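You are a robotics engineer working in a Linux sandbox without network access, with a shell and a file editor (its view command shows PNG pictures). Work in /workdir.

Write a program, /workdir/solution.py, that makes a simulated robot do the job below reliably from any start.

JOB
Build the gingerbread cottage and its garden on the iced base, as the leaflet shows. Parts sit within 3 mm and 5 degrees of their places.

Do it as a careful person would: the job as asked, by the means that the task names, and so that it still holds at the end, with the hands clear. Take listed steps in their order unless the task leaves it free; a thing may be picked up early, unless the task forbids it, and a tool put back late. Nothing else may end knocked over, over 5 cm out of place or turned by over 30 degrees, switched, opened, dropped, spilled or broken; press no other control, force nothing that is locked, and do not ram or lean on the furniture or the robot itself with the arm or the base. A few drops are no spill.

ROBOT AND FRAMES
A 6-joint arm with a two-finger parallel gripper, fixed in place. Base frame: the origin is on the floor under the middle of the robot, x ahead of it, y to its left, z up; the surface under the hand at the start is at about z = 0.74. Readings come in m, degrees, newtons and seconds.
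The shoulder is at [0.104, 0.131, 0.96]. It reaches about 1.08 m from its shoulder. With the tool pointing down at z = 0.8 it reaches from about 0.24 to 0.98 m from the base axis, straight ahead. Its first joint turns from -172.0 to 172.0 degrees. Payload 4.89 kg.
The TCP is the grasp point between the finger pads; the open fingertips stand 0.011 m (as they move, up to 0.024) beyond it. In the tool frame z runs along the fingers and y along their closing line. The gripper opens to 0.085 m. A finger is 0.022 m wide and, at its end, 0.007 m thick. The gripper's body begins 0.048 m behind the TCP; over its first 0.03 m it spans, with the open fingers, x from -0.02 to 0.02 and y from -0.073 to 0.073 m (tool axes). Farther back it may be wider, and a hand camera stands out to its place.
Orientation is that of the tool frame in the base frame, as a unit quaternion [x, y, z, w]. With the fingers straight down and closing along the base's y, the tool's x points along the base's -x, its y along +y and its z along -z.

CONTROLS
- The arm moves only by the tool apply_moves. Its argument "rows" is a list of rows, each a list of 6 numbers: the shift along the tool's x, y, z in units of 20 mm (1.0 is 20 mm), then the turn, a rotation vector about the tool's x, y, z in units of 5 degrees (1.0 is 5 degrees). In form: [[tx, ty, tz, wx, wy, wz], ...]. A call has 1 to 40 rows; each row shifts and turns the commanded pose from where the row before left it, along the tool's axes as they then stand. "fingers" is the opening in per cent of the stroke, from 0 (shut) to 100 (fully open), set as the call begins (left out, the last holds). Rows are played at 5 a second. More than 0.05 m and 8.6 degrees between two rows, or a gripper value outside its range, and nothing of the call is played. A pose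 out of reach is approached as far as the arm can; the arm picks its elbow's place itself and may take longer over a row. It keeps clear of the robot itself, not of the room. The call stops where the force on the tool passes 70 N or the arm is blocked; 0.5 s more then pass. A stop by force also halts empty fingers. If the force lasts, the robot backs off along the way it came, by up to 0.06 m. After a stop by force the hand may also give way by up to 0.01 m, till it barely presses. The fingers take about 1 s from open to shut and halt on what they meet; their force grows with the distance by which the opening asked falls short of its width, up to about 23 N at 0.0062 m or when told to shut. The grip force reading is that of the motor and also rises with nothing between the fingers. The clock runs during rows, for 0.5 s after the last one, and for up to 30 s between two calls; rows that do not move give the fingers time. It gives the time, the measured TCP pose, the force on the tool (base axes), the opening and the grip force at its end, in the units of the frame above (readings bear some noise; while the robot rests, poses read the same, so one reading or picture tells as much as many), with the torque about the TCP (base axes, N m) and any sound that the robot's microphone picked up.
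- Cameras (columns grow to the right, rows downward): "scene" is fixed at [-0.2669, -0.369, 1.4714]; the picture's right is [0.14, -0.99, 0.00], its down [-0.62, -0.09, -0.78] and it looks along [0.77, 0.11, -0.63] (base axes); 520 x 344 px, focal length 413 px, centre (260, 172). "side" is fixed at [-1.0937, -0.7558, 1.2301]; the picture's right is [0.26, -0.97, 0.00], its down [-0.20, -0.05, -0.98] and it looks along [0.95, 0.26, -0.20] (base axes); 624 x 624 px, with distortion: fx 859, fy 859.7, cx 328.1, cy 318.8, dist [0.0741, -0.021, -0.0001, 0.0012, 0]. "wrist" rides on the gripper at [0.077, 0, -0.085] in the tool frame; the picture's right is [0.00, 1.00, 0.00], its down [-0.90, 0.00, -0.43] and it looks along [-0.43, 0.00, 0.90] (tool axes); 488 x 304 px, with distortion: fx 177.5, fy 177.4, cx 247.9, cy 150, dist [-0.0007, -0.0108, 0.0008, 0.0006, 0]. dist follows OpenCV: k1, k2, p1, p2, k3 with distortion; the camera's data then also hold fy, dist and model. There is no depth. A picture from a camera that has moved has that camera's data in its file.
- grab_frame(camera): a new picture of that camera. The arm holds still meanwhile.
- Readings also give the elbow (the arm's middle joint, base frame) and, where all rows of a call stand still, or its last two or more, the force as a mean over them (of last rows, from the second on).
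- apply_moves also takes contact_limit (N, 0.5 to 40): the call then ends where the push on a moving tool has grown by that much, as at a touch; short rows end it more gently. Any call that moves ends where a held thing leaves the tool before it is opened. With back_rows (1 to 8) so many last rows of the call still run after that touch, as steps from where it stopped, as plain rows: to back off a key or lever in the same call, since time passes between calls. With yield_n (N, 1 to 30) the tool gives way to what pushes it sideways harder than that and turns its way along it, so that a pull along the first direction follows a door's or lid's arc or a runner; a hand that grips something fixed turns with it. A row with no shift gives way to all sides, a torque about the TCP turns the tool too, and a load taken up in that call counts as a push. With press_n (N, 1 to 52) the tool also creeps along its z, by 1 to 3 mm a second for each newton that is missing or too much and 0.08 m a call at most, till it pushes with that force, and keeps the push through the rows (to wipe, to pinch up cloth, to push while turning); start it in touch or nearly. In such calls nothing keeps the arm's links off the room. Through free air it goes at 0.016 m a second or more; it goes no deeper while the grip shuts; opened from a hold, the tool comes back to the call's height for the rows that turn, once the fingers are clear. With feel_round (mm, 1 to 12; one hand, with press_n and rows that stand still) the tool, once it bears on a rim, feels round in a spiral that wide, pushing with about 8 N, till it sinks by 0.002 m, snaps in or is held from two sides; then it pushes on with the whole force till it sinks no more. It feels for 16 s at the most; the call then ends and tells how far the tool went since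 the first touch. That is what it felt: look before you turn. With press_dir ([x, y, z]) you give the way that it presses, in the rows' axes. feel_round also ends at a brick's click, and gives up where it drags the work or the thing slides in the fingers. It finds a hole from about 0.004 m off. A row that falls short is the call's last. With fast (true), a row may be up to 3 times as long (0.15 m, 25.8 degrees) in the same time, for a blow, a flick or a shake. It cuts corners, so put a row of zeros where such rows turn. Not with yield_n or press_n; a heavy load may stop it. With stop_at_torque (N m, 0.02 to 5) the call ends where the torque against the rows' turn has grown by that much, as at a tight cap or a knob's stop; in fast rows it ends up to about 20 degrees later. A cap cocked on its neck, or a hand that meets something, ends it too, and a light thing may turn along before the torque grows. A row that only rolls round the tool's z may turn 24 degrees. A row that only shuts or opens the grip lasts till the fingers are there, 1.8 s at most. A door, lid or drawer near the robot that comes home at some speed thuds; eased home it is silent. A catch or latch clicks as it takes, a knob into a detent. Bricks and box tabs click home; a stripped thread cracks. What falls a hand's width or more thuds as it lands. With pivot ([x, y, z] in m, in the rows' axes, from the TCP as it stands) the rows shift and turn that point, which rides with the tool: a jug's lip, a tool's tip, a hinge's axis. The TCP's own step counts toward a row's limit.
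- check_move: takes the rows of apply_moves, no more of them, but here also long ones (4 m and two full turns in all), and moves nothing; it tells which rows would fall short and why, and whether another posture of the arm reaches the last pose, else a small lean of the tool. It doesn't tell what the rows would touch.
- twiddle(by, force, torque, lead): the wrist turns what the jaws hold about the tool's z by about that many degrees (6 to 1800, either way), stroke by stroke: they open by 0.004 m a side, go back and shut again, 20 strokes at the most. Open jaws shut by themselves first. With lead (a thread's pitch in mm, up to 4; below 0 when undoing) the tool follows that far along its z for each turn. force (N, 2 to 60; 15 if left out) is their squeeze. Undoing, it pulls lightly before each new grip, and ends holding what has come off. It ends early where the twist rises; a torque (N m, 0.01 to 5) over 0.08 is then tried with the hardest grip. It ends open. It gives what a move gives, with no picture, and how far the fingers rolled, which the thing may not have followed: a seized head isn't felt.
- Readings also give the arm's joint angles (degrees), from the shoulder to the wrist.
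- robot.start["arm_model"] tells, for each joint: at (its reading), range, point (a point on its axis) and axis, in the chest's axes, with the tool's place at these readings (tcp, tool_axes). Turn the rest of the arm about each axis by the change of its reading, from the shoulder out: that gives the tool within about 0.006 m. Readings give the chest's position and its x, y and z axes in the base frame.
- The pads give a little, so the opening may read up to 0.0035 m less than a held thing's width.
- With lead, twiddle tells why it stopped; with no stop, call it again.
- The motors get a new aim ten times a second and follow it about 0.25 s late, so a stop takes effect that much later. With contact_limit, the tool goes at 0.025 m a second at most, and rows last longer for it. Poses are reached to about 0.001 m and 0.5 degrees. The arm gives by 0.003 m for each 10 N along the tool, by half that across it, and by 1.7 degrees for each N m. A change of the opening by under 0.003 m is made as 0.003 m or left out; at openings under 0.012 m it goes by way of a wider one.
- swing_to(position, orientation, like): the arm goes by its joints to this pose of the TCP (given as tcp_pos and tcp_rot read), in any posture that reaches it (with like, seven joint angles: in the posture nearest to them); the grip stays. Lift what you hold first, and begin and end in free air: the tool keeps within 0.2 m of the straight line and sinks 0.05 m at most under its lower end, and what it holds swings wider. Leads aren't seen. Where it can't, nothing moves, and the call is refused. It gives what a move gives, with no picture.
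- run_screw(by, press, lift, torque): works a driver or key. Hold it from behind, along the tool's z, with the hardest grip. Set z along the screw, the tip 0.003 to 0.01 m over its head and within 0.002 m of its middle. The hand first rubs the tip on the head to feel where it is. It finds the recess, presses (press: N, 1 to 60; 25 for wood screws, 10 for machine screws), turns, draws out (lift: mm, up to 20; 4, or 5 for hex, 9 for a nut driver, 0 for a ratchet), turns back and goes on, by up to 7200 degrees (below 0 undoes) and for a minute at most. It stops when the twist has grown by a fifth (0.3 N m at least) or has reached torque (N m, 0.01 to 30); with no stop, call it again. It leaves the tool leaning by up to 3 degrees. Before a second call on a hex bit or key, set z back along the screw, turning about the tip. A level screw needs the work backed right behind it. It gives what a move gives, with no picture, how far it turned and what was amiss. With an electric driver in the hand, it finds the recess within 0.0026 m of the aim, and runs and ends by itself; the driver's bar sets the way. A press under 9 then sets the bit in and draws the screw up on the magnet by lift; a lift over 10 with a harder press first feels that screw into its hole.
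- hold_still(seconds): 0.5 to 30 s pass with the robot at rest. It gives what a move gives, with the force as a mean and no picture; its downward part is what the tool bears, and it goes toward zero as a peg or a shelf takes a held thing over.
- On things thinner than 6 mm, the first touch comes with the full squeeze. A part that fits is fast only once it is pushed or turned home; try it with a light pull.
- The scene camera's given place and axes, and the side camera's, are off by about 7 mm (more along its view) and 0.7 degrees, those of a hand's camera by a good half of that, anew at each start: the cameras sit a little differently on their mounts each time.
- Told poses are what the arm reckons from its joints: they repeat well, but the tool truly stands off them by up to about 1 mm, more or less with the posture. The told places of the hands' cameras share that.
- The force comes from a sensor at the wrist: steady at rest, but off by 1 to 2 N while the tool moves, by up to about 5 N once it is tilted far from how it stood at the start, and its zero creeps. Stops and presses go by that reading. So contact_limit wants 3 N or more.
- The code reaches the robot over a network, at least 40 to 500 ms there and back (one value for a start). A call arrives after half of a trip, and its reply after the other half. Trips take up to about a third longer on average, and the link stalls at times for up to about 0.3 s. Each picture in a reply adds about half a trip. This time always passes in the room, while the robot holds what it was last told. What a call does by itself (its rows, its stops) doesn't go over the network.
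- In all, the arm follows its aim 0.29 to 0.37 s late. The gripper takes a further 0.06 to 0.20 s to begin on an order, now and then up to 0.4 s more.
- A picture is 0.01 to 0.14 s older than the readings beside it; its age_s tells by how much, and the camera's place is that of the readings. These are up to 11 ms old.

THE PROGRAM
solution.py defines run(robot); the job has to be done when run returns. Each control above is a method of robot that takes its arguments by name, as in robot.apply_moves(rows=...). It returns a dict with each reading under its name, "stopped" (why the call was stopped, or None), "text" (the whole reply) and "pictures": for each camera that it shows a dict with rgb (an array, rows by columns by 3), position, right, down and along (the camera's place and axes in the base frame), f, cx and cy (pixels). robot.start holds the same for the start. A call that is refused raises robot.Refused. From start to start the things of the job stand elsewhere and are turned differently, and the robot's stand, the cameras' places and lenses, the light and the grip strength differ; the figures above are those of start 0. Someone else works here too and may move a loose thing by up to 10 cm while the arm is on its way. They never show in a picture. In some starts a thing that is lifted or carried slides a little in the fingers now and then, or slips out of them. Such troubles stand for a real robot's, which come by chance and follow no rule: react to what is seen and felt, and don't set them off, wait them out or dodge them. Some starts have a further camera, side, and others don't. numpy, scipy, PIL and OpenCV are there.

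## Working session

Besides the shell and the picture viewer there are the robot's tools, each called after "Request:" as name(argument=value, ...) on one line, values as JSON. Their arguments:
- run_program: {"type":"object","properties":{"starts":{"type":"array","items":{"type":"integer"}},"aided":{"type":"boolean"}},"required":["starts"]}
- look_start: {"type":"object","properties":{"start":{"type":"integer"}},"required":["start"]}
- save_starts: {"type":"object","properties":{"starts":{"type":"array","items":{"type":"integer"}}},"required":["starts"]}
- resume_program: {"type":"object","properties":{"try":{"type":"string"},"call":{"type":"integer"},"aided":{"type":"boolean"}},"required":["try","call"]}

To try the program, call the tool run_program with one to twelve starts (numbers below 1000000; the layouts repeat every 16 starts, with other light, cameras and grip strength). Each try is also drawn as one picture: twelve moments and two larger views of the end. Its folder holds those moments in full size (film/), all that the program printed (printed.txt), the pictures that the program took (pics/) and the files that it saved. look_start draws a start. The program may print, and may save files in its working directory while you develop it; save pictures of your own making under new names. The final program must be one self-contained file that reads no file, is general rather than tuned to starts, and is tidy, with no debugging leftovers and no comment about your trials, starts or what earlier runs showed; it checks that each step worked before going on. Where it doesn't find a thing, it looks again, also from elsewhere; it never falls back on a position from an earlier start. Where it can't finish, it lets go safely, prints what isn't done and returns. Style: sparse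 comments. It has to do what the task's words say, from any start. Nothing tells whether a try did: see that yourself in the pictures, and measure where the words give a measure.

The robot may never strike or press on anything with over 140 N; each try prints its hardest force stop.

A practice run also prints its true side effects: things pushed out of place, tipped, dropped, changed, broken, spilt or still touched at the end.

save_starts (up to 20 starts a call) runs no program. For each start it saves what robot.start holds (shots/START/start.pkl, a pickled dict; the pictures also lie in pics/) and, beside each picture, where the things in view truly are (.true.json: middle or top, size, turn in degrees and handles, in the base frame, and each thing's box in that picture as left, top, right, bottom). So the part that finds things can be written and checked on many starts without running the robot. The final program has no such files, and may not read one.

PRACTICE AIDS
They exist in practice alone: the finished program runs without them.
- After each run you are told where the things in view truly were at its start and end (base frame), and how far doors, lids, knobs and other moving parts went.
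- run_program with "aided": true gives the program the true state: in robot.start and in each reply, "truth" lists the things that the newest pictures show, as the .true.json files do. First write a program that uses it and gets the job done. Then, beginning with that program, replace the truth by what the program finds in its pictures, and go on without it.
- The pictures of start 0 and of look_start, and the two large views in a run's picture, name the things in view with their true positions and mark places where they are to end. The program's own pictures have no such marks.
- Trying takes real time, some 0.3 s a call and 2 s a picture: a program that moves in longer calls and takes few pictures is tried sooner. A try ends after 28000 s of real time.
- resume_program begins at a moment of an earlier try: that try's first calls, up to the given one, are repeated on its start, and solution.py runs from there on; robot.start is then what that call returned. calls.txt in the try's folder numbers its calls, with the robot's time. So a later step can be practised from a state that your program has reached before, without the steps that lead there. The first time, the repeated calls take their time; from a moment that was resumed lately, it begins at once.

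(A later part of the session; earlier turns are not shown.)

Request:
run_program(starts=[303,319,335,351,367,383], aided=true)

```text
start 303: the program ran to its end; ended at 706 s after 313 calls; force stops 0; side effects: none; picture: runs/060_start303/film.png
truly, at the start (base frame, m): gingerbread wall middle [0.739, -0.173, 0.783], turned -135.0 degrees; gingerbread wall middle [0.788, -0.223, 0.783], turned -135.0 degrees; door gable middle [0.838, -0.272, 0.809], turned -135.0 degrees; window gable middle [0.887, -0.322, 0.809], turned -135.0 degrees; gingerbread roof middle [0.364, -0.562, 0.763], turned -45.0 degrees; gingerbread roof middle [0.435, -0.633, 0.763], turned -45.0 degrees; striped candy stick middle [0.318, -0.679, 0.77], turned -135.0 degrees; notched tree biscuit middle [0.513, -0.689, 0.791], turned -135.0 degrees; pointed tree biscuit middle [0.442, -0.76, 0.802], turned -135.0 degrees; orange lollipop middle [0.866, -0.165, 0.76], turned 62.0 degrees
truly, at the end (base frame, m): gingerbread wall middle [0.652, -0.408, 0.791], turned 135.0 degrees; gingerbread wall middle [0.593, -0.468, 0.791], turned 135.0 degrees; door gable middle [0.595, -0.409, 0.827], turned -135.0 degrees; window gable middle [0.652, -0.466, 0.827], turned -135.0 degrees; gingerbread roof middle [0.65, -0.412, 0.867], turned 45.0 degrees; gingerbread roof middle [0.597, -0.464, 0.867], turned -135.0 degrees; striped candy stick middle [0.624, -0.438, 0.892], turned -135.0 degrees; notched tree biscuit middle [0.518, -0.486, 0.799], turned -135.0 degrees; pointed tree biscuit middle [0.518, -0.486, 0.81], turned 135.0 degrees; orange lollipop middle [0.577, -0.551, 0.798], turned 90.0 degrees; iced cottage base middle [0.597, -0.456, 0.759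], turned -135.0 degrees; grey biscuit board middle [0.598, -0.456, 0.755], turned -135.0 degrees
                                                                                                                                                                                                                                                                                                                                                                                                                                                                                                                                                                                                                                                                                                                                                                                                                                                                                                                                                                                                                                                                                                                                                                                                                                                                                                                                                                                                                                                                                                                                                                                                                                                                                                                                                                                                                                                                                                                                                                                                                                                                                                                                                                                                                                                                                                                                                                                              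                                                                                                                                                              
END t=706 cpu 32 views 77 not done: []

start 319: the program ran to its end; ended at 696 s after 339 calls; force stops 0; side effects: none; picture: runs/060_start319/film.png
truly, at the start (base frame, m): gingerbread wall middle [0.739, -0.173, 0.783], turned -135.0 degrees; gingerbread wall middle [0.788, -0.223, 0.783], turned -135.0 degrees; door gable middle [0.838, -0.272, 0.809], turned -135.0 degrees; window gable middle [0.887, -0.322, 0.809], turned -135.0 degrees; gingerbread roof middle [0.364, -0.562, 0.763], turned -45.0 degrees; gingerbread roof middle [0.435, -0.633, 0.763], turned -45.0 degrees; striped candy stick middle [0.318, -0.679, 0.77], turned -135.0 degrees; notched tree biscuit middle [0.513, -0.689, 0.791], turned -135.0 degrees; pointed tree biscuit middle [0.442, -0.76, 0.802], turned -135.0 degrees; orange lollipop middle [0.866, -0.165, 0.76], turned 62.0 degrees
truly, at the end (base frame, m): gingerbread wall middle [0.652, -0.409, 0.791], turned 135.0 degrees; gingerbread wall middle [0.593, -0.468, 0.791], turned 136.0 degrees; door gable middle [0.594, -0.411, 0.827], turned -135.0 degrees; window gable middle [0.652, -0.467, 0.827], turned -135.0 degrees; gingerbread roof middle [0.649, -0.411, 0.867], turned 46.0 degrees; gingerbread roof middle [0.596, -0.465, 0.867], turned -134.0 degrees; striped candy stick middle [0.622, -0.437, 0.892], turned -134.0 degrees; notched tree biscuit middle [0.517, -0.486, 0.799], turned -134.0 degrees; pointed tree biscuit middle [0.518, -0.486, 0.81], turned 136.0 degrees; orange lollipop middle [0.576, -0.55, 0.798], turned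 86.0 degrees; iced cottage base middle [0.597, -0.456, 0.759], turned -135.0 degrees; grey biscuit board middle [0.597, -0.456, 0.755], turned -135.0 degrees
                                                                                                                                                                                                                                                                                                                                                                                                                                                                                                                                                                                                                                                                                                                                                                                                                                                                                                                                                                                                                                                                                                                                                                                                                                                                                                                                                                                                                                                                                                                                                                                                                                                                                                                                                                                                                                                                                                                                                                                                                                                                                                                                                                                                                                                                                                                                 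                                                                                                                                                                                                                           
END t=696 cpu 34 views 83 not done: []

start 335: the program ran to its end; ended at 635 s after 295 calls; force stops 0; side effects: none; picture: runs/060_start335/film.png
truly, at the start (base frame, m): gingerbread wall middle [0.739, -0.173, 0.783], turned -135.0 degrees; gingerbread wall middle [0.788, -0.223, 0.783], turned -135.0 degrees; door gable middle [0.838, -0.272, 0.809], turned -135.0 degrees; window gable middle [0.887, -0.322, 0.809], turned -135.0 degrees; gingerbread roof middle [0.364, -0.562, 0.763], turned -45.0 degrees; gingerbread roof middle [0.435, -0.633, 0.763], turned -45.0 degrees; striped candy stick middle [0.318, -0.679, 0.77], turned -135.0 degrees; notched tree biscuit middle [0.513, -0.69, 0.791], turned -135.0 degrees; pointed tree biscuit middle [0.442, -0.76, 0.802], turned -135.0 degrees; orange lollipop middle [0.866, -0.165, 0.76], turned 62.0 degrees
truly, at the end (base frame, m): gingerbread wall middle [0.651, -0.409, 0.791], turned 135.0 degrees; gingerbread wall middle [0.592, -0.468, 0.791], turned 135.0 degrees; door gable middle [0.593, -0.41, 0.827], turned -135.0 degrees; window gable middle [0.65, -0.467, 0.827], turned -135.0 degrees; gingerbread roof middle [0.649, -0.412, 0.867], turned 45.0 degrees; gingerbread roof middle [0.596, -0.465, 0.867], turned -135.0 degrees; striped candy stick middle [0.622, -0.439, 0.892], turned -135.0 degrees; notched tree biscuit middle [0.518, -0.486, 0.799], turned -135.0 degrees; pointed tree biscuit middle [0.518, -0.487, 0.81], turned 135.0 degrees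; orange lollipop middle [0.576, -0.552, 0.798], turned 90.0 degrees; iced cottage base middle [0.597, -0.456, 0.759], turned -135.0 degrees; grey biscuit board middle [0.597, -0.456, 0.755], turned -135.0 degrees
                                                                                                                                                                                                                                                                                                                                                                                                                                                                                                                                                                                                                                                                                                                                                                                                                                                                                                                                                                                                                                                                                                                                                                                                                                                                                                                                                                                                                                                                                                                                                                                                                                                                                                                                                                                                                                                                                                                                                                                                                                                                                                                                                                                                                                                                          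                                                                                                                                                                                                                                                                                  
END t=635 cpu 32 views 74 not done: []

start 351: the program ran to its end; ended at 640 s after 314 calls; force stops 0; side effects: none; picture: runs/060_start351/film.png
truly, at the start (base frame, m): gingerbread wall middle [0.739, -0.173, 0.783], turned -135.0 degrees; gingerbread wall middle [0.788, -0.223, 0.783], turned -135.0 degrees; door gable middle [0.838, -0.272, 0.809], turned -135.0 degrees; window gable middle [0.887, -0.322, 0.809], turned -135.0 degrees; gingerbread roof middle [0.364, -0.562, 0.763], turned -45.0 degrees; gingerbread roof middle [0.435, -0.633, 0.763], turned -45.0 degrees; striped candy stick middle [0.318, -0.679, 0.77], turned -135.0 degrees; notched tree biscuit middle [0.513, -0.69, 0.791], turned -135.0 degrees; pointed tree biscuit middle [0.442, -0.76, 0.802], turned -135.0 degrees; orange lollipop middle [0.866, -0.165, 0.76], turned 62.0 degrees
truly, at the end (base frame, m): gingerbread wall middle [0.652, -0.409, 0.791], turned 135.0 degrees; gingerbread wall middle [0.593, -0.468, 0.791], turned 135.0 degrees; door gable middle [0.595, -0.41, 0.827], turned -135.0 degrees; window gable middle [0.652, -0.467, 0.827], turned -135.0 degrees; gingerbread roof middle [0.65, -0.412, 0.867], turned 45.0 degrees; gingerbread roof middle [0.596, -0.464, 0.867], turned -135.0 degrees; striped candy stick middle [0.622, -0.438, 0.892], turned -135.0 degrees; notched tree biscuit middle [0.518, -0.487, 0.799], turned -135.0 degrees; pointed tree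 biscuit middle [0.518, -0.487, 0.81], turned 135.0 degrees; orange lollipop middle [0.576, -0.552, 0.798], turned 105.0 degrees; iced cottage base middle [0.597, -0.456, 0.759], turned -135.0 degrees; grey biscuit board middle [0.597, -0.456, 0.755], turned -135.0 degrees
                                                                                                                                                                                                                                                                                                                                                                                                                                                                                                                                                                                                                                                                                                                                                                                                                                                                                                                                                                                                                                                                                                                                                                                                                                                                                                                                                                                                                                                                                                                                                                                                                                                                                                                                                                                                                                                                                                                                                                                                                                                                                                                                                                                                              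                                                                                                                                                                                                                                                                                                                                              
END t=640 cpu 38 views 76 not done: []

start 367: the program ran to its end; ended at 740 s after 308 calls; force stops 0; side effects: none; picture: runs/060_start367/film.png
truly, at the start (base frame, m): gingerbread wall middle [0.739, -0.173, 0.783], turned -135.0 degrees; gingerbread wall middle [0.788, -0.223, 0.783], turned -135.0 degrees; door gable middle [0.838, -0.272, 0.809], turned -135.0 degrees; window gable middle [0.887, -0.322, 0.809], turned -135.0 degrees; gingerbread roof middle [0.364, -0.562, 0.763], turned -45.0 degrees; gingerbread roof middle [0.435, -0.633, 0.763], turned -45.0 degrees; striped candy stick middle [0.318, -0.679, 0.77], turned -135.0 degrees; notched tree biscuit middle [0.513, -0.69, 0.791], turned -135.0 degrees; pointed tree biscuit middle [0.442, -0.76, 0.802], turned -135.0 degrees; orange lollipop middle [0.866, -0.165, 0.76], turned 62.0 degrees; iced cottage base middle [0.597, -0.456, 0.759], turned -135.0 degrees; grey biscuit board middle [0.597, -0.456, 0.755], turned -135.0 degrees
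truly, at the end (base frame, m): gingerbread wall middle [0.652, -0.409, 0.791], turned 135.0 degrees; gingerbread wall middle [0.592, -0.469, 0.791], turned 135.0 degrees; door gable middle [0.594, -0.41, 0.827], turned -135.0 degrees; window gable middle [0.651, -0.467, 0.827], turned -135.0 degrees; gingerbread roof middle [0.649, -0.412, 0.867], turned 45.0 degrees; gingerbread roof middle [0.596, -0.465, 0.867], turned -135.0 degrees; striped candy stick middle [0.622, -0.438, 0.892], turned -135.0 degrees; notched tree biscuit middle [0.517, -0.486, 0.799], turned -135.0 degrees; pointed tree biscuit middle [0.517, -0.486, 0.81], turned 135.0 degrees; orange lollipop middle [0.577, -0.55, 0.798], turned 90.0 degrees; iced cottage base middle [0.597, -0.456, 0.759], turned -135.0 degrees; grey biscuit board middle [0.597, -0.456, 0.755], turned -135.0 degrees
                                                                                                                                                                                                                                                                                                                                                                                                                                                                                                                                                                                                                                                                                                                                                                                                                                                                                                                                                                                                                                                                                                                                                                                                                                                                                                                                                                                                                                                                                                                                                                                 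                                                                                                                                                                                                                                                                                                                                                                                                                                                                                                                                                                                                                                                                                                                                                                                                                                                                                                                                                                           
END t=740 cpu 31 views 75 not done: []

start 383: the program ran to its end; ended at 1566 s after 723 calls; force stops 0; side effects: none; picture: runs/060_start383/film.png
truly, at the start (base frame, m): gingerbread wall middle [0.739, -0.173, 0.783], turned -135.0 degrees; gingerbread wall middle [0.788, -0.223, 0.783], turned -135.0 degrees; door gable middle [0.838, -0.272, 0.809], turned -135.0 degrees; window gable middle [0.887, -0.322, 0.809], turned -135.0 degrees; gingerbread roof middle [0.364, -0.562, 0.763], turned -45.0 degrees; gingerbread roof middle [0.435, -0.633, 0.763], turned -45.0 degrees; striped candy stick middle [0.318, -0.679, 0.77], turned -135.0 degrees; notched tree biscuit middle [0.513, -0.689, 0.791], turned -135.0 degrees; pointed tree biscuit middle [0.442, -0.76, 0.802], turned -135.0 degrees; orange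 lollipop middle [0.866, -0.165, 0.76], turned 62.0 degrees; iced cottage base middle [0.598, -0.456, 0.759], turned -135.0 degrees; grey biscuit board middle [0.598, -0.456, 0.755], turned -135.0 degrees
truly, at the end (base frame, m): gingerbread wall middle [0.652, -0.408, 0.791], turned 135.0 degrees; gingerbread wall middle [0.593, -0.468, 0.791], turned 135.0 degrees; door gable middle [0.595, -0.41, 0.827], turned 45.0 degrees; window gable middle [0.651, -0.466, 0.827], turned -135.0 degrees; gingerbread roof middle [0.649, -0.412, 0.867], turned 45.0 degrees; gingerbread roof middle [0.596, -0.465, 0.867], turned -135.0 degrees; striped candy stick middle [0.623, -0.437, 0.892], turned -135.0 degrees; notched tree biscuit middle [0.518, -0.486, 0.799], turned -135.0 degrees; pointed tree biscuit middle [0.517, -0.487, 0.81], turned 135.0 degrees; orange lollipop middle [0.575, -0.551, 0.798], turned 160.0 degrees; iced cottage base middle [0.597, -0.456, 0.759], turned -135.0 degrees; grey biscuit board middle [0.597, -0.456, 0.755], turned -135.0 degrees
                                                                                                                                                                                                                                                                                                                                                                                                                                                                                                                                                                                                                                                                                                                                                                                                                                                                                                                                                                                                                                                                                                                                                                                                                                                                                                                                                                    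                                                                                                                                                                                                                                                                                                                                                                                                                                                                                                                                                                                                                                                                                                                                                                                                                                                                                                                                                                                                                                                                                                                                                                                     
END t=1566 cpu 192 views 202 not done: []
```

```bash
cd /workdir && python3 tmp/ev.py 060; for d in runs/060_*; do echo "## $d  straighten: $(grep -c '== straighten' $d/printed.txt) standups: $(grep -c '== stand_up' $d/printed.txt)"; grep -A1 "fetch window" $d/printed.txt | grep grip; grep -E "!!|^[a-z ]+: |Stopped|built" $d/printed.txt | cut -c1-200; done
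```

```text
060_start303 door 1.5 loll 0.8/0 notc 0.6 poin 0.6 roofL 1.4 roofR 1.3 stic 1.8 wallL 0.6 wallR 0.4 wind 1.6
060_start319 door 0.9 loll 0.9/2 notc 0.7 poin 0.6 roofL 1.0 roofR 0.3 stic 1.5 wallL 0.4 wallR 0.4 wind 1.5
060_start335 door 1.0 loll 1.3/0 notc 0.6 poin 0.7 roofL 0.4 roofR 0.3 stic 0.9 wallL 1.0 wallR 0.6 wind 0.7
060_start351 door 1.0 loll 1.3/0 notc 0.7 poin 0.7 roofL 1.4 roofR 0.7 stic 0.7 wallL 0.4 wallR 0.4 wind 1.5
060_start367 door 0.1 loll 1.1/1 notc 0.7 poin 0.7 roofL 0.4 roofR 0.3 stic 0.7 wallL 0.4 wallR 1.1 wind 0.6
060_start383 door 1.0 loll 1.4/1 notc 0.6 poin 0.8 roofL 0.4 roofR 0.3 stic 1.6 wallL 0.6 wallR 0.4 wind 0.8
door [-0.3  0.2  0. ] [0.8 0.5 0. ]
loll [ 0.3  0.1 -0.3] [0.9 0.6 0. ]
notc [-0.2 -0.1  0. ] [0.4 0.5 0. ]
poin [0.  0.1 0. ] [0.5 0.5 0. ]
roofL [-0.6  0.4 -0. ] [0.4 0.5 0. ]
roofR [-0.2  0.2 -0. ] [0.5 0.3 0. ]
stic [-0.5 -0.2 -0.5] [0.8 0.7 0. ]
wallL [ 0.1 -0.1  0. ] [0.5 0.4 0. ]
wallR [0.  0.2 0. ] [0.5 0.3 0. ]
wind [-0.5  0.6  0. ] [0.7 0.6 0. ]
## runs/060_start303  straighten: 1 standups: 0
  grip Clasp w 7 [0.0, 0.0, 102.0] [179.0, -0.0, -18.8] tilt 12
The cottage and its garden are built.
## runs/060_start319  straighten: 2 standups: 0
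  grip Clasp w 7 [0.0, 0.0, 102.0] [179.0, -0.0, -18.8] tilt 12
The cottage and its garden are built.
## runs/060_start335  straighten: 0 standups: 0
  grip Clasp w 7 [0.0, 0.0, 102.0] [179.0, -0.0, -18.8] tilt 12
The cottage and its garden are built.
## runs/060_start351  straighten: 0 standups: 0
  grip Clasp w 7 [0.0, 0.0, 102.0] [179.0, -0.0, -18.8] tilt 12
right roof: the fingers met something
The cottage and its garden are built.
## runs/060_start367  straighten: 1 standups: 0
  grip Clasp w 7 [0.0, 0.0, 102.0] [179.0, -0.0, -18.8] tilt 12
The cottage and its garden are built.
## runs/060_start383  straighten: 4 standups: 6
  grip Clasp w 7 [0.0, 0.0, 102.0] [179.0, -0.0, -18.8] tilt 12
  !! t=241.5 ['stopped in row 8: the held thing left the tool; the commanded pose is now the measured one']
door gable: it slipped out of the fingers
door gable: the fingers did not close on it
  !! t=1312.5 ['stopped in row 5: the held thing left the tool; the commanded pose is now the measured one']
lollipop: it slipped out of the fingers
The cottage and its garden are built.
```

```bash
cd /workdir && grep -E "^==|grip |!!|^[a-z ]+: |rest at|grasped" runs/060_start383/printed.txt | cut -c1-150 | sed -n 15,190p
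```

```text
== confirm left wall t=179 cpu 11 call 99
== confirm window gable t=182 cpu 11 call 101
== fetch window gable t=186 cpu 12 call 103
  grip Clasp w 7 [0.0, 0.0, 102.0] [179.0, -0.0, -18.8] tilt 12
  grasped w 6.4 g 22.6 held [21.7, 0.6, 99.9] [178.7, -0.2, -19.2]
== put window gable t=198 cpu 12 call 110
== confirm window gable t=220 cpu 12 call 118
== confirm door gable t=223 cpu 13 call 120
== fetch door gable t=227 cpu 13 call 122
  grip Clasp w 7 [0.0, 0.0, 102.0] [-180.0, 0.0, 0.0] tilt 0
  grasped w 6.4 g 23.1 held [-0.1, 0.2, 102.7] [-179.9, 0.1, 0.0]
== put door gable t=239 cpu 13 call 129
  !! t=241.5 ['stopped in row 8: the held thing left the tool; the commanded pose is now the measured one']
door gable: it slipped out of the fingers
== hunt door gable t=248 cpu 13 call 133
== fetch door gable t=265 cpu 18 call 144
  grip Pinch w 9.9 [-73.4, 23.4, 72.4] [99.6, 76.6, 8.7] tilt 55
  grasped w 9.7 g 14.4 held [41.5, 1.4, 96.8] [-99.7, -77.0, -8.8]
== rear_up door gable t=296 cpu 18 call 158
== put door gable t=309 cpu 28 call 163
== stand_up door gable t=309 cpu 28 call 163
  rest at [-195.0, -45.0, 0.0] [0.0, 0.0, 30.0]
== confirm door gable t=334 cpu 35 call 170
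== hunt door gable t=346 cpu 36 call 174
== fetch door gable t=367 cpu 41 call 189
  grip Pinch w 9.9 [71.8, 25.4, 70.8] [90.0, 127.3, -90.0] tilt 37
door gable: the fingers did not close on it
== confirm door gable t=403 cpu 42 call 206
== hunt door gable t=410 cpu 43 call 210
== fetch door gable t=431 cpu 47 call 225
  grip Pinch w 9.9 [69.2, 25.0, 68.2] [43.8, 102.1, -100.7] tilt 6
  grasped w 9.9 g 12.8 held [96.1, -0.6, 24.6] [-44.0, -102.1, 100.7]
== put door gable t=457 cpu 57 call 237
== stand_up door gable t=457 cpu 57 call 237
  rest at [-150.2, 121.0, 20.8] [65.7, -31.4, -12.6]
== hunt door gable t=484 cpu 61 call 244
== fetch door gable t=508 cpu 66 call 259
  grip Pinch w 9.9 [-73.4, 23.4, 72.4] [99.6, 76.6, 8.7] tilt 58
  grasped w 9.7 g 13.7 held [43.3, 1.1, 96.4] [-99.8, -76.4, -8.8]
== rear_up door gable t=530 cpu 66 call 268
== put door gable t=544 cpu 79 call 274
== stand_up door gable t=544 cpu 79 call 274
  rest at [-209.8, 121.0, 20.8] [65.7, 31.4, 12.6]
== hunt door gable t=575 cpu 93 call 281
== fetch door gable t=633 cpu 102 call 314
  grip Pinch w 9.9 [-73.4, 23.4, 72.4] [99.6, 76.6, 8.7] tilt 54
  grasped w 9.7 g 14.8 held [43.1, 1.4, 96.1] [-99.5, -77.0, -8.7]
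== rear_up door gable t=664 cpu 103 call 328
== put door gable t=669 cpu 107 call 331
== stand_up door gable t=669 cpu 107 call 331
  rest at [-150.0, -120.0, 0.0] [0.0, 0.0, 105.0]
== confirm door gable t=707 cpu 116 call 339
== hunt door gable t=718 cpu 116 call 343
== fetch door gable t=740 cpu 121 call 358
  grip Pinch w 9.9 [-73.4, 23.4, 72.4] [99.6, 76.6, 8.7] tilt 43
  grasped w 9.7 g 14.3 held [43.6, 0.3, 95.9] [-99.6, -76.3, -8.9]
== rear_up door gable t=770 cpu 122 call 372
== put door gable t=778 cpu 127 call 375
== stand_up door gable t=778 cpu 127 call 375
  rest at [-180.0, 0.0, 0.0] [0.0, 0.0, 120.0]
== confirm door gable t=801 cpu 132 call 382
== hunt door gable t=812 cpu 132 call 386
== fetch door gable t=872 cpu 142 call 423
  grip Pinch w 9.9 [69.2, 25.0, 68.2] [43.8, 102.1, -100.7] tilt 11
  grasped w 9.9 g 12.7 held [96.6, -0.2, 24.3] [-43.6, -102.3, 100.6]
== put door gable t=915 cpu 156 call 441
== stand_up door gable t=915 cpu 156 call 441
  rest at [-180.0, 75.0, 0.0] [-0.0, -0.0, -120.0]
== confirm door gable t=943 cpu 159 call 448
== fetch door gable t=953 cpu 160 call 452
  grip Clasp w 7 [0.0, 0.0, 102.0] [0.0, 180.0, 0.0] tilt 1
  grasped w 6.8 g 8.5 held [0.3, -0.3, 102.4] [-0.1, -179.9, -0.1]
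== put door gable t=977 cpu 161 call 463
== confirm door gable t=1004 cpu 161 call 473
== confirm left roof t=1006 cpu 161 call 475
== confirm left roof t=1006 cpu 161 call 475
== fetch left roof t=1015 cpu 165 call 479
== fetch left roof t=1015 cpu 165 call 479
  grip Grip w 18 [0.0, 0.0, 32.0] [-180.0, 0.0, 0.0] tilt 3
  grasped w 18.5 g 9.0 held [0.6, -0.3, 32.5] [179.9, 0.5, -0.5]
== put left roof t=1031 cpu 166 call 486
== confirm left roof t=1058 cpu 166 call 496
== confirm right roof t=1064 cpu 167 call 498
== confirm right roof t=1064 cpu 167 call 498
== fetch right roof t=1072 cpu 167 call 502
== fetch right roof t=1072 cpu 167 call 502
  grip Grip w 18 [0.0, 0.0, 32.0] [-180.0, 0.0, 0.0] tilt 0
  grasped w 18.5 g 9.4 held [0.4, 0.2, 31.8] [-180.0, -0.3, -0.1]
== put right roof t=1084 cpu 167 call 509
== confirm right roof t=1107 cpu 167 call 519
== confirm candy stick t=1113 cpu 168 call 521
== fetch candy stick t=1118 cpu 168 call 523
  grip Grip w 12 [0.0, 0.0, 20.5] [-127.3, 127.3, 0.0] tilt 0
  grasped w 12.1 g 11.0 held [-0.2, -0.0, 20.5] [-127.1, 127.0, -0.4]
== put candy stick t=1127 cpu 168 call 529
== confirm candy stick t=1144 cpu 168 call 536
== confirm notched tree t=1147 cpu 169 call 538
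== fetch notched tree t=1152 cpu 169 call 540
  grip Clasp w 7 [0.0, 0.0, 72.0] [-180.0, 0.0, 0.0] tilt 1
  grasped w 7.3 g 2.0 held [0.5, 0.1, 72.1] [-179.9, 0.1, 0.2]
== put notched tree t=1163 cpu 169 call 547
== confirm notched tree t=1190 cpu 169 call 560
== confirm pointed tree t=1196 cpu 170 call 564
== fetch pointed tree t=1202 cpu 170 call 566
  grip Clasp w 7 [0.0, 0.0, 107.5] [-180.0, 0.0, 0.0] tilt 1
  grasped w 6.8 g 1.9 held [-0.2, 0.1, 108.2] [179.9, 0.3, -0.0]
== put pointed tree t=1215 cpu 170 call 575
== confirm pointed tree t=1245 cpu 171 call 585
== confirm lollipop t=1247 cpu 171 call 587
== confirm lollipop t=1247 cpu 171 call 587
== fetch lollipop t=1257 cpu 172 call 591
  grip Grip w 28.5 [-15.2, -0.2, 4.5] [-134.8, 5.6, -114.2] tilt 0
  grasped w 27.5 g 7.1 held [-2.3, 0.3, 15.7] [134.5, -5.9, 114.2]
== put lollipop t=1277 cpu 176 call 598
== put_aside lollipop t=1277 cpu 176 call 598
  rest at [-182.1, 50.8, 14.3] [59.1, 64.3, -69.9]
== confirm lollipop t=1290 cpu 176 call 603
== confirm lollipop t=1290 cpu 176 call 603
== fetch lollipop t=1296 cpu 177 call 607
  grip Grip w 28.5 [-12.5, -2.5, 9.4] [13.1, 133.8, 20.9] tilt 36
  grasped w 27.9 g 7.4 held [-2.2, 0.0, 15.3] [-12.8, -133.8, -21.2]
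  !! t=1312.5 ['stopped in row 5: the held thing left the tool; the commanded pose is now the measured one']
lollipop: it slipped out of the fingers
== confirm left roof t=1319 cpu 179 call 616
== confirm right roof t=1327 cpu 180 call 618
== confirm candy stick t=1331 cpu 180 call 620
== hunt lollipop t=1336 cpu 180 call 622
== fetch lollipop t=1349 cpu 181 call 631
  grip Grip w 28.5 [-14.4, 2.7, 6.2] [138.2, -12.7, 104.5] tilt 12
  grasped w 28.8 g 7.3 held [-2.0, -0.4, 16.5] [-138.3, 12.9, -104.4]
== put lollipop t=1362 cpu 182 call 638
== put_aside lollipop t=1362 cpu 182 call 638
  rest at [-183.5, 50.8, 14.3] [60.7, 63.1, -71.9]
== confirm lollipop t=1371 cpu 182 call 643
== confirm lollipop t=1371 cpu 182 call 643
== fetch lollipop t=1377 cpu 182 call 647
  grip Grip w 28.5 [-12.5, -2.2, 9.5] [11.2, 134.5, 18.4] tilt 36
  grasped w 27.9 g 6.7 held [-2.0, 0.6, 15.3] [-11.3, -134.3, -18.6]
== put lollipop t=1392 cpu 184 call 653
== confirm lollipop t=1424 cpu 188 call 665
== straighten lollipop t=1430 cpu 188 call 669
== confirm lollipop t=1445 cpu 188 call 676
== straighten lollipop t=1451 cpu 189 call 680
== confirm lollipop t=1473 cpu 189 call 687
== straighten lollipop t=1484 cpu 189 call 691
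== confirm lollipop t=1501 cpu 190 call 697
== straighten lollipop t=1508 cpu 190 call 701
== confirm lollipop t=1529 cpu 190 call 708
== confirm left roof t=1540 cpu 190 call 712
== confirm right roof t=1547 cpu 191 call 714
== confirm candy stick t=1552 cpu 191 call 716
== confirm lollipop t=1556 cpu 191 call 718
```

```bash
cd /workdir && cat build.sh && ./build.sh final && wc -l solution.py && python3 -m py_compile solution.py && diff tmp/solution_058.py solution.py; cat tmp/evt.py; head -5 tmp/r058.txt
```

```text
#!/bin/bash
cd /workdir
cat src/[0-9]*.py > core.py
if [ "$1" = final ]; then cp core.py solution.py; else cat core.py src/dbg.py $1 > solution.py; fi
python3 -c "import solution"
1927 solution.py
1309c1309,1310
<         self.top_grips = [Clasp(hand_down((0, 0, height), heading), shape.high[2] + 36 - height) for heading in (0, 180)]
---
>         self.top_grips = [Clasp(frame(height * UP, (0, lean, 0)) @ hand_down((0, 0, 0), heading), shape.high[2] + 36 - height)
>                           for lean in ((0, 12, -12) if shape is GABLE else (0,)) for heading in (0, 180)]
1371c1372
<             return self.arm.move(self.arm.aim @ frame((0, 0, -18)), step=6)
---
>             return self.arm.move(frame(18 * self.pose[:3, 2]) @ self.arm.aim, step=6)
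import sys,numpy as np
sys.path.insert(0,'/workdir/tmp')
from ev import ev
names=['wall','wall','door','window','roof','roof','stick','notched','pointed','lollipop','iced']
for l in open(sys.argv[1]):
    v=l.split()
    if not v: continue
    a=np.array(v[1:],float).reshape(-1,3)/1000
    o=ev([dict(name=n,centre=c,yaw=0) for n,c in zip(names,a)])
    print(v[0],' '.join('%s %.1f'%(k,np.linalg.norm(x[0])) for k,x in sorted(o.items())),' MAX %.1f'%max(np.linalg.norm(x[0]) for x in o.values()))
300 510 -338 791 451 -397 791 453 -339 827 510 -396 827 508 -341 867 454 -394 867 482 -367 892 376 -415 799 376 -416 810 434 -480 798 456 -385 759
301 510 -267 791 451 -327 791 452 -268 827 509 -325 827 508 -270 867 454 -323 867 481 -297 892 376 -344 799 376 -345 810 435 -410 798 456 -315 759
302 617 -373 791 558 -433 791 560 -374 827 616 -431 827 615 -376 867 561 -429 867 588 -402 892 483 -451 799 483 -451 810 540 -515 798 562 -421 759
303 652 -409 791 593 -468 791 594 -410 827 651 -466 827 649 -411 867 596 -464 867 623 -439 892 518 -486 799 518 -486 810 575 -551 798 597 -456 759
304 582 -267 791 522 -327 791 524 -268 827 581 -325 827 580 -271 867 526 -323 867 553 -297 892 447 -344 799 447 -345 810 507 -409 798 527 -315 759
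```

```bash
cd /workdir && sed -n 1,420p solution.py
```

```text
"""Builds the gingerbread cottage and its garden. Lengths are in mm, angles in degrees.

The board frame has its origin on the board under the middle of the iced base, x toward the
garden, y toward the back of the cottage and z up.
"""
import contextlib
import copy
import itertools

import cv2
import numpy as np
from scipy.optimize import least_squares
from scipy.spatial.transform import Rotation

UP = np.array([0.0, 0.0, 1.0])


class Trouble(Exception):
    """A step did not work."""


class Slipped(Trouble):
    """The held part has left the fingers."""


# ---------------------------------------------------------------- poses

def frame(shift=(0, 0, 0), turn=(0, 0, 0)):
    pose = np.eye(4)
    pose[:3, :3] = cv2.Rodrigues(np.radians(np.asarray(turn, float)))[0]
    pose[:3, 3] = shift
    return pose


def yawed(shift, yaw):
    return frame(shift, (0, 0, yaw))


def from_axes(origin, x, z):
    z = unit(z)
    y = unit(np.cross(z, x))
    pose = frame(origin)
    pose[:3, :3] = np.column_stack([np.cross(y, z), y, z])
    return pose


def levelled(pose):
    """The pose, rolled about its y till its x is level."""
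    x = np.cross(pose[:3, 1], UP)
    return from_axes(pose[:3, 3], x, np.cross(x, pose[:3, 1]))


def inv(pose):
    back = np.eye(4)
    back[:3, :3] = pose[:3, :3].T
    back[:3, 3] = -pose[:3, :3].T @ pose[:3, 3]
    return back


def carry(pose, points):
    return np.asarray(points, float) @ pose[:3, :3].T + pose[:3, 3]


def turn_of(pose):
    return Rotation.from_matrix(pose[:3, :3]).as_rotvec(degrees=True)


def raised(pose, height):
    return frame(UP * height) @ pose


def unit(v):
    v = np.asarray(v, float)
    return v / np.maximum(np.linalg.norm(v, axis=-1, keepdims=True), 1e-9)


def gap(a, b):
    """Distance and angle between two poses."""
    return np.linalg.norm(a[:3, 3] - b[:3, 3]), np.linalg.norm(turn_of(inv(a) @ b))


def angle(a, b):
    return np.degrees(np.arccos(np.clip(unit(a) @ unit(b), -1, 1)))


def span(reach, step):
    count = int(round(reach / step))
    return np.arange(-count, count + 1) * step


# ---------------------------------------------------------------- shapes

def line(a, b, spacing=2.0, inset=1.0):
    """Rows of point and tangent along a straight edge."""
    a, b = np.asarray(a, float), np.asarray(b, float)
    length = np.linalg.norm(b - a)
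    if length < 3 * inset:
        return np.zeros((0, 6))
    at = np.linspace(inset, length - inset, max(2, int(length / spacing)))
    way = (b - a) / length
    return np.column_stack([a + at[:, None] * way, np.tile(way, (len(at), 1))])


def ring(centre, axis, radius, count):
    basis = from_axes(centre, np.roll(axis, 1) + (0.3, 0.5, 0.1), axis)[:3, :3]
    turn = np.linspace(0, 2 * np.pi, count, endpoint=False)
    out = np.column_stack([np.cos(turn), np.sin(turn), 0 * turn]) @ basis.T
    return np.column_stack([centre + radius * out, np.cross(basis[:, 2], out)])


class Prism:
    """An outline in x and z, drawn out along y."""
    GRAIN = 0.25

    def __init__(self, outline, half):
        self.outline, self.half = np.array(outline, float), half
        low, high = self.outline.min(0), self.outline.max(0)
        self.low, self.high = np.array([low[0], -half, low[1]]), np.array([high[0], half, high[1]])
        self.middle = (self.low + self.high) / 2
        self.corner = low - 2
        filled = np.zeros(((high - low + 4) / self.GRAIN).astype(int)[::-1] + 1, np.uint8)
        cv2.fillPoly(filled, [np.round((self.outline - self.corner) / self.GRAIN).astype(np.int32)], 1)
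        self.inside = cv2.erode(filled, np.ones((3, 3), np.uint8)) > 0
        self.outside = cv2.distanceTransform(1 - filled, cv2.DIST_L2, 5) * self.GRAIN
        rims = []
        for before, here, after in zip(np.roll(self.outline, 1, 0), self.outline, np.roll(self.outline, -1, 0)):
            rims += [line((here[0], y, here[1]), (after[0], y, after[1])) for y in (-half, half)]
            if unit(here - before) @ unit(after - here) < 0.6:
                rims.append(line((here[0], -half, here[1]), (here[0], half, here[1]), min(2.0, half / 5)))
        self.rims = np.vstack(rims)

    def edges(self, eye):
        return self.rims[~self.hides(self.rims[:, :3], eye)]

    def face(self, spacing):
        """Evenly spread points of the middle plane."""
        xs, zs = (self.middle[k] + span(self.high[k] - self.middle[k] - spacing / 2, spacing) for k in (0, 2))
        points = np.array([(x, 0, z) for x in xs for z in zs])
        return points[self.inside[self.cell(points)]]

    def cell(self, points):
        index = np.round((points[..., ::2] - self.corner) / self.GRAIN).astype(int)
        index = np.clip(index, 0, np.array(self.inside.shape[::-1]) - 1)
        return index[..., 1], index[..., 0]

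    def hides(self, points, eye):
        ray = eye - points
        ray = np.where(abs(ray) < 1e-6, 1e-6, ray)
        ends = np.stack([(self.low + 0.02 - points) / ray, (self.high - 0.02 - points) / ray])
        enter, leave = np.maximum(ends.min(0).max(1), 0), np.minimum(ends.max(0).min(1), 1)
        at = enter[:, None] + (leave - enter)[:, None] * np.linspace(0, 1, 40)
        samples = points[:, None] + at[..., None] * ray[:, None]
        return (leave > enter) & self.inside[self.cell(samples)].any(1)

    def distance(self, points):
        near = np.clip(points, self.low, self.high)
        return np.hypot(np.linalg.norm(points - near, axis=-1), self.outside[self.cell(near)])


def box(half_x, half_y, bottom, top):
    return Prism([(-half_x, bottom), (half_x, bottom), (half_x, top), (-half_x, top)], half_y)


def biscuit(right_half):
    return Prism(right_half + [(-x, z) for x, z in right_half[::-1] if x], 3.5)


class Round:
    """Balls (centre, radius) and rods (end, end, radius); their edges depend on the view."""

    def __init__(self, balls=(), rods=()):
        self.balls = [(np.array(c, float), r) for c, r in balls]
        self.rods = [(np.array(a, float), np.array(b, float), r) for a, b, r in rods]

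    def edges(self, eye):
        rims = []
        for centre, radius in self.balls:
            sine = radius / np.linalg.norm(eye - centre)
            way = unit(eye - centre)
            rims.append(ring(centre + way * radius * sine, way, radius * np.sqrt(1 - sine ** 2), 48))
        for a, b, radius in self.rods:
            way = unit(b - a)
            out = eye - a - way * ((eye - a) @ way)
            sine = radius / max(np.linalg.norm(out), radius)
            side = np.cross(way, unit(out)) * np.sqrt(1 - sine ** 2)
            for sign in (-1, 1):
                offset = radius * (unit(out) * sine + sign * side)
                rims.append(line(a + offset, b + offset))
            rims += [ring(end, way, radius, 20) for end in (a, b)]
        rims = np.vstack(rims)
        return rims[~self.hides(rims[:, :3], eye)]

    def distance(self, points):
        apart = [np.linalg.norm(points - centre, axis=-1) - radius for centre, radius in self.balls]
        for a, b, radius in self.rods:
            way, length = unit(b - a), np.linalg.norm(b - a)
            along = (points - a) @ way
            across = np.linalg.norm(points - a - along[..., None] * way, axis=-1)
            apart.append(np.maximum(across - radius, abs(along - length / 2) - length / 2))
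        return np.min(apart, axis=0)

    def hides(self, points, eye):
        samples = points[:, None] + unit(eye - points)[:, None] * np.arange(0.5, 90, 1.5)[:, None]
        return (self.distance(samples) < -0.2).any(1)


class Group:
    """A shape with attachments that hide things and take up room, but show no edges."""

    def __init__(self, main, *others):
        self.main, self.all = main, (main, *others)

    def edges(self, eye):
        rims = self.main.edges(eye)
        return rims[~self.hides(rims[:, :3], eye)]

    def hides(self, points, eye):
        return np.any([shape.hides(points, eye) for shape in self.all], axis=0)

    def distance(self, points):
        return np.min([shape.distance(points) for shape in self.all], axis=0)


class Icing:
    """The edges of the base's white top; the white lies to the left of each tangent."""
    bright_left = True

    def __init__(self):
        rims = [line((-105, -95, ICING), (105, -95, ICING), 5), line((125, -75, ICING), (125, 75, ICING), 5),
                line((105, 95, ICING), (-105, 95, ICING), 5), line((-125, 75, ICING), (-125, -75, ICING), 5)]
        for cut in CUTS:
            cut = np.column_stack([cut, np.full(len(cut), ICING)])
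            rims += [line(a, b, 3, 2) for a, b in zip(cut, np.roll(cut, -1, 0))]
        self.rims = np.vstack(rims + [ring(np.array([*HOLE, ICING]), -UP, 3.4, 12)])

    def edges(self, eye):
        return self.rims


TABLE = 740.0
BOARD_THICKNESS = 10.0
ICING = 18.0
SLOT_FLOOR = 8.0
HOUSE = np.array([-30.0, 5.0])
TREE = np.array([78.0, -35.0])
HOLE = np.array([82.0, 52.0])
CROSS_ARM = np.array([(-4.2, 4.2), (-4.2, 18.7), (4.2, 18.7)])
CUTS = [HOUSE + (x, 0) + np.array([(-4.2, -58.7), (-4.2, 58.7), (4.2, 58.7), (4.2, -58.7)]) for x in (-42, 42)]
CUTS.append(TREE + np.vstack([CROSS_ARM @ yawed((0, 0, 0), 90 * k)[:2, :2] for k in range(4)]))

BASE_TOP = Icing()
WALL = biscuit([(58, 0), (58, 66), (46.2, 66), (44.2, 64), (44.2, 36), (35.8, 36), (35.8, 64), (33.8, 66)])
GABLE = biscuit([(37.8, 0), (37.8, 28), (46.2, 28), (46.2, 0), (60, 0), (60, 52), (70.5, 62.5), (63.5, 69.5),
                 (56, 62), (0, 118)])
TREE_SIDE = [(18, 0), (18, 12), (32, 12), (20, 38), (27, 38), (14.5, 60), (20, 60)]
NOTCHED_TREE = biscuit(TREE_SIDE + [(11.5, 82), (6.2, 82), (4.2, 80), (4.2, 40)])
POINTED_TREE = biscuit([(4.2, 42), (4.2, 0)] + TREE_SIDE + [(0, 104)])
GUMDROP = np.array([0.0, 0.0, 17.0])
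ROOF = Group(box(38, 62, 0, 6), Round(balls=[(GUMDROP, 9)], rods=[((0, 0, 6), GUMDROP, 9)]))
STICK = Round(rods=[((0, -60, 0), (0, 60, 0), 6)])
STRIPE_PITCH = 15.0
BALL = Round(balls=[((0, 0, 0), 14.4)])
TIP = np.array([0.0, 0.0, -66.0])
LOLLIPOP = Round(balls=[((0, 0, 0), 14.4), (TIP + 1.2 * UP, 1.2)], rods=[((0, 0, -14), (0, 0, -61), 2.5)])
NIB = Group(Round(balls=[(2.5 * UP, 2.5)]), Round(rods=[(2.5 * UP, 60 * UP, 2.6)]))


# ---------------------------------------------------------------- the hand

CAMERA = frame((77, 0, -85), (0, -25.5, 0))


def fingertip(opening):
    """How far the fingertips stand beyond the TCP."""
    return np.sqrt(57.5 ** 2 - (opening / 2 - 5.7) ** 2) - 33.0


def finger_hulls(opening):
    """Corner points of the fingers' convex pieces, in the tool frame."""
    tip, inner = fingertip(opening), opening / 2
    pieces = [[(11, inner, tip), (11, inner + 8, tip), (11, inner, tip - 38), (11, inner + 16, tip - 30)],
              [(14, inner + 1, tip - 38), (14, inner + 16, tip - 28), (14, inner + 33, tip - 48),
               (14, inner + 1, tip - 50)],
              [(20, inner + 3, tip - 48), (20, inner + 32, tip - 48), (20, 72, -70), (20, 7, -75)]]
    hulls = [np.array([(sx * x, side * y, z) for x, y, z in piece for sx in (-1, 1)])
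             for piece in pieces for side in (-1, 1)]
    return hulls + [np.array(list(itertools.product((-20, 20), (-30, 30), (-48, -75))))]


# ---------------------------------------------------------------- pictures

RANDOM = np.random.default_rng(0)
DISC = cv2.getStructuringElement(cv2.MORPH_ELLIPSE, (5, 5))


class View:
    """A picture with its camera, whose pose mount corrects and whose colours tint does. The hand's camera needs tool."""

    def __init__(self, picture, mount=np.eye(4), tool=None, opening=None, tint=1.0):
        axes = Rotation.from_matrix(np.column_stack([picture[k] for k in ('right', 'down', 'along')]))
        eye = np.array(picture['position']) * 1000 if tool is None else carry(tool, CAMERA[:3, 3])
        self.told = frame(eye, axes.as_rotvec(degrees=True))
        self.pose, self.tool = self.told @ mount, tool
        self.focal = np.array([picture['f'], picture.get('fy', picture['f'])])
        self.centre = np.array([picture['cx'], picture['cy']]) - 0.5
        self.dist = np.array(picture.get('dist', np.zeros(5)), float)
        self.take((picture['rgb'] * tint).astype(np.float32))
        self.free = np.zeros(self.rgb.shape[:2], np.uint8)
        self.free[3:-3, 3:-3] = 1
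        if tool is not None:
            for hull in finger_hulls(opening):
                pixels = np.round(self.project(carry(tool, hull))).astype(np.int32)
                cv2.fillConvexPoly(self.free, cv2.convexHull(pixels), 0)
            self.free = cv2.erode(self.free, np.ones((5, 5), np.uint8))

    def take(self, rgb):
        self.rgb, soft = rgb, cv2.GaussianBlur(rgb, (0, 0), 0.5)
        self.level = cv2.GaussianBlur(rgb.mean(2), (0, 0), 2.5) + 25
        self.slopes = [cv2.Scharr(soft, cv2.CV_32F, *way) / 32 for way in ((1, 0), (0, 1))]

    def unpiped(self):
        """This view without its thin white lines."""
        view = copy.copy(self)
        view.take(cv2.morphologyEx(self.rgb, cv2.MORPH_OPEN, DISC))
        return view

    @property
    def eye(self):
        return self.pose[:3, 3]

    def project(self, points, pose=None):
        local = carry(inv(self.pose if pose is None else pose), points)
        depth = np.maximum(local[..., 2], 1.0)
        x, y = local[..., 0] / depth, local[..., 1] / depth
        k1, k2, p1, p2, k3 = self.dist
        r2 = np.minimum(x * x + y * y, 3.6)
        radial = 1 + r2 * (k1 + r2 * (k2 + r2 * k3))
        bent = np.stack([x * radial + 2 * p1 * x * y + p2 * (r2 + 2 * x * x),
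                         y * radial + p1 * (r2 + 2 * y * y) + 2 * p2 * x * y], -1)
        return np.clip(bent * self.focal + self.centre, -5000, 5000)

    def ray(self, pixel):
        matrix = np.array([[self.focal[0], 0, self.centre[0]], [0, self.focal[1], self.centre[1]], [0, 0, 1]])
        x, y = cv2.undistortPoints(np.array([[pixel]], float), matrix, self.dist)[0, 0]
        return unit(self.pose[:3, :3] @ (x, y, 1))

    def at_height(self, pixel, height):
        ray = self.ray(pixel)
        return self.eye + ray * (height - self.eye[2]) / min(ray[2], -0.05)

    @staticmethod
    def sample(image, pixels, how=cv2.INTER_LINEAR):
        grid = pixels.reshape(-1, pixels.shape[-2], 2).astype(np.float32)
        return cv2.remap(image, grid, None, how).reshape(pixels.shape[:-1] + image.shape[2:])

    def shows(self, pixels):
        return self.sample(self.free, pixels, cv2.INTER_NEAREST) > 0

    def colours(self, points):
        """Colours at these points, and where they are in plain view."""
        pixels = self.project(points)
        return self.sample(self.rgb, pixels), self.shows(pixels)

    def contrast(self, pixels, normals, signed=False, how=cv2.INTER_LINEAR):
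        """Colour change across an edge; signed, it counts only a rise of brightness."""
        change = sum(self.sample(self.slopes[k], pixels, how) * normals[..., k, None] for k in (0, 1))
        return np.maximum(change[..., 1], 0) if signed else np.sqrt((change ** 2).mean(-1))

    def visible_edges(self, shape, pose, others):
        rims = shape.edges(carry(inv(pose), self.eye))
        points = carry(pose, rims[:, :3])
        if not len(points):
            return rims
        keep = self.shows(self.project(points))
        for other, where in others:
            back = inv(where)
            keep &= ~other.hides(carry(back, points), carry(back, self.eye))
        return rims[keep]

    def outline(self, points, tangents):
        """Pixels of edge points and the normals there, to the left of the tangents."""
        pixels = self.project(points)
        way = unit(self.project(points + 0.1 * tangents) - pixels)
        return pixels, way[..., ::-1] * (1, -1)

    def match(self, shape, pose, others, reach):
        """Model points, with the nearest clear edge in the picture for each."""
        rims = self.visible_edges(shape, pose, others)
        if not len(rims):
            return np.zeros((0, 3)), np.zeros((0, 2)), np.zeros((0, 2)), np.zeros(0)
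        pixels, normals = self.outline(carry(pose, rims[:, :3]), rims[:, 3:] @ pose[:3, :3].T)
        offsets = span(reach + 0.25, 0.25)
        profile = self.contrast(pixels[:, None] + offsets[:, None] * normals[:, None], normals[:, None],
                                getattr(shape, 'bright_left', False), cv2.INTER_CUBIC)
        left, middle, right = profile[:, :-2], profile[:, 1:-1], profile[:, 2:]
        peaks = middle * (middle > left) * (middle >= right)
        best = (peaks * np.exp(-(offsets[1:-1] / reach) ** 2)).argmax(1)
        left, middle, right, peak = (a[np.arange(len(best)), best] for a in (left, middle, right, peaks))
        offset = offsets[1 + best] + 0.125 * (right - left) / np.maximum(2 * middle - left - right, 1e-3) * (peak > 0)
        strength = peak / self.sample(self.level, pixels)
        return rims[:, :3], pixels + offset[:, None] * normals, normals, np.clip((strength - 0.015) / 0.06, 0, 1)


def search(views, shape, poses, others=()):
    """The one of these poses whose edges lie best on the pictures' edges."""
    poses = np.array(poses)
    middle = poses[len(poses) // 2]
    score = np.zeros(len(poses))
    for view in views:
        rims = view.visible_edges(shape, middle, others)
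        rims = rims[::max(1, len(rims) // 200)]
        for first in range(0, len(poses) if len(rims) else 0, 2000):
            turns = poses[first:first + 2000, :3, :3].transpose(0, 2, 1)
            points = rims[:, :3] @ turns + poses[first:first + 2000, None, :3, 3]
            pixels, normals = view.outline(points, rims[:, 3:] @ turns)
            strength = view.contrast(pixels, normals, getattr(shape, 'bright_left', False))
            strength = strength / (view.sample(view.level, pixels) + 1) * view.shows(pixels)
            score[first:first + 2000] += (strength / (strength + 0.06)).sum(1)
    return poses[score.argmax()]
```

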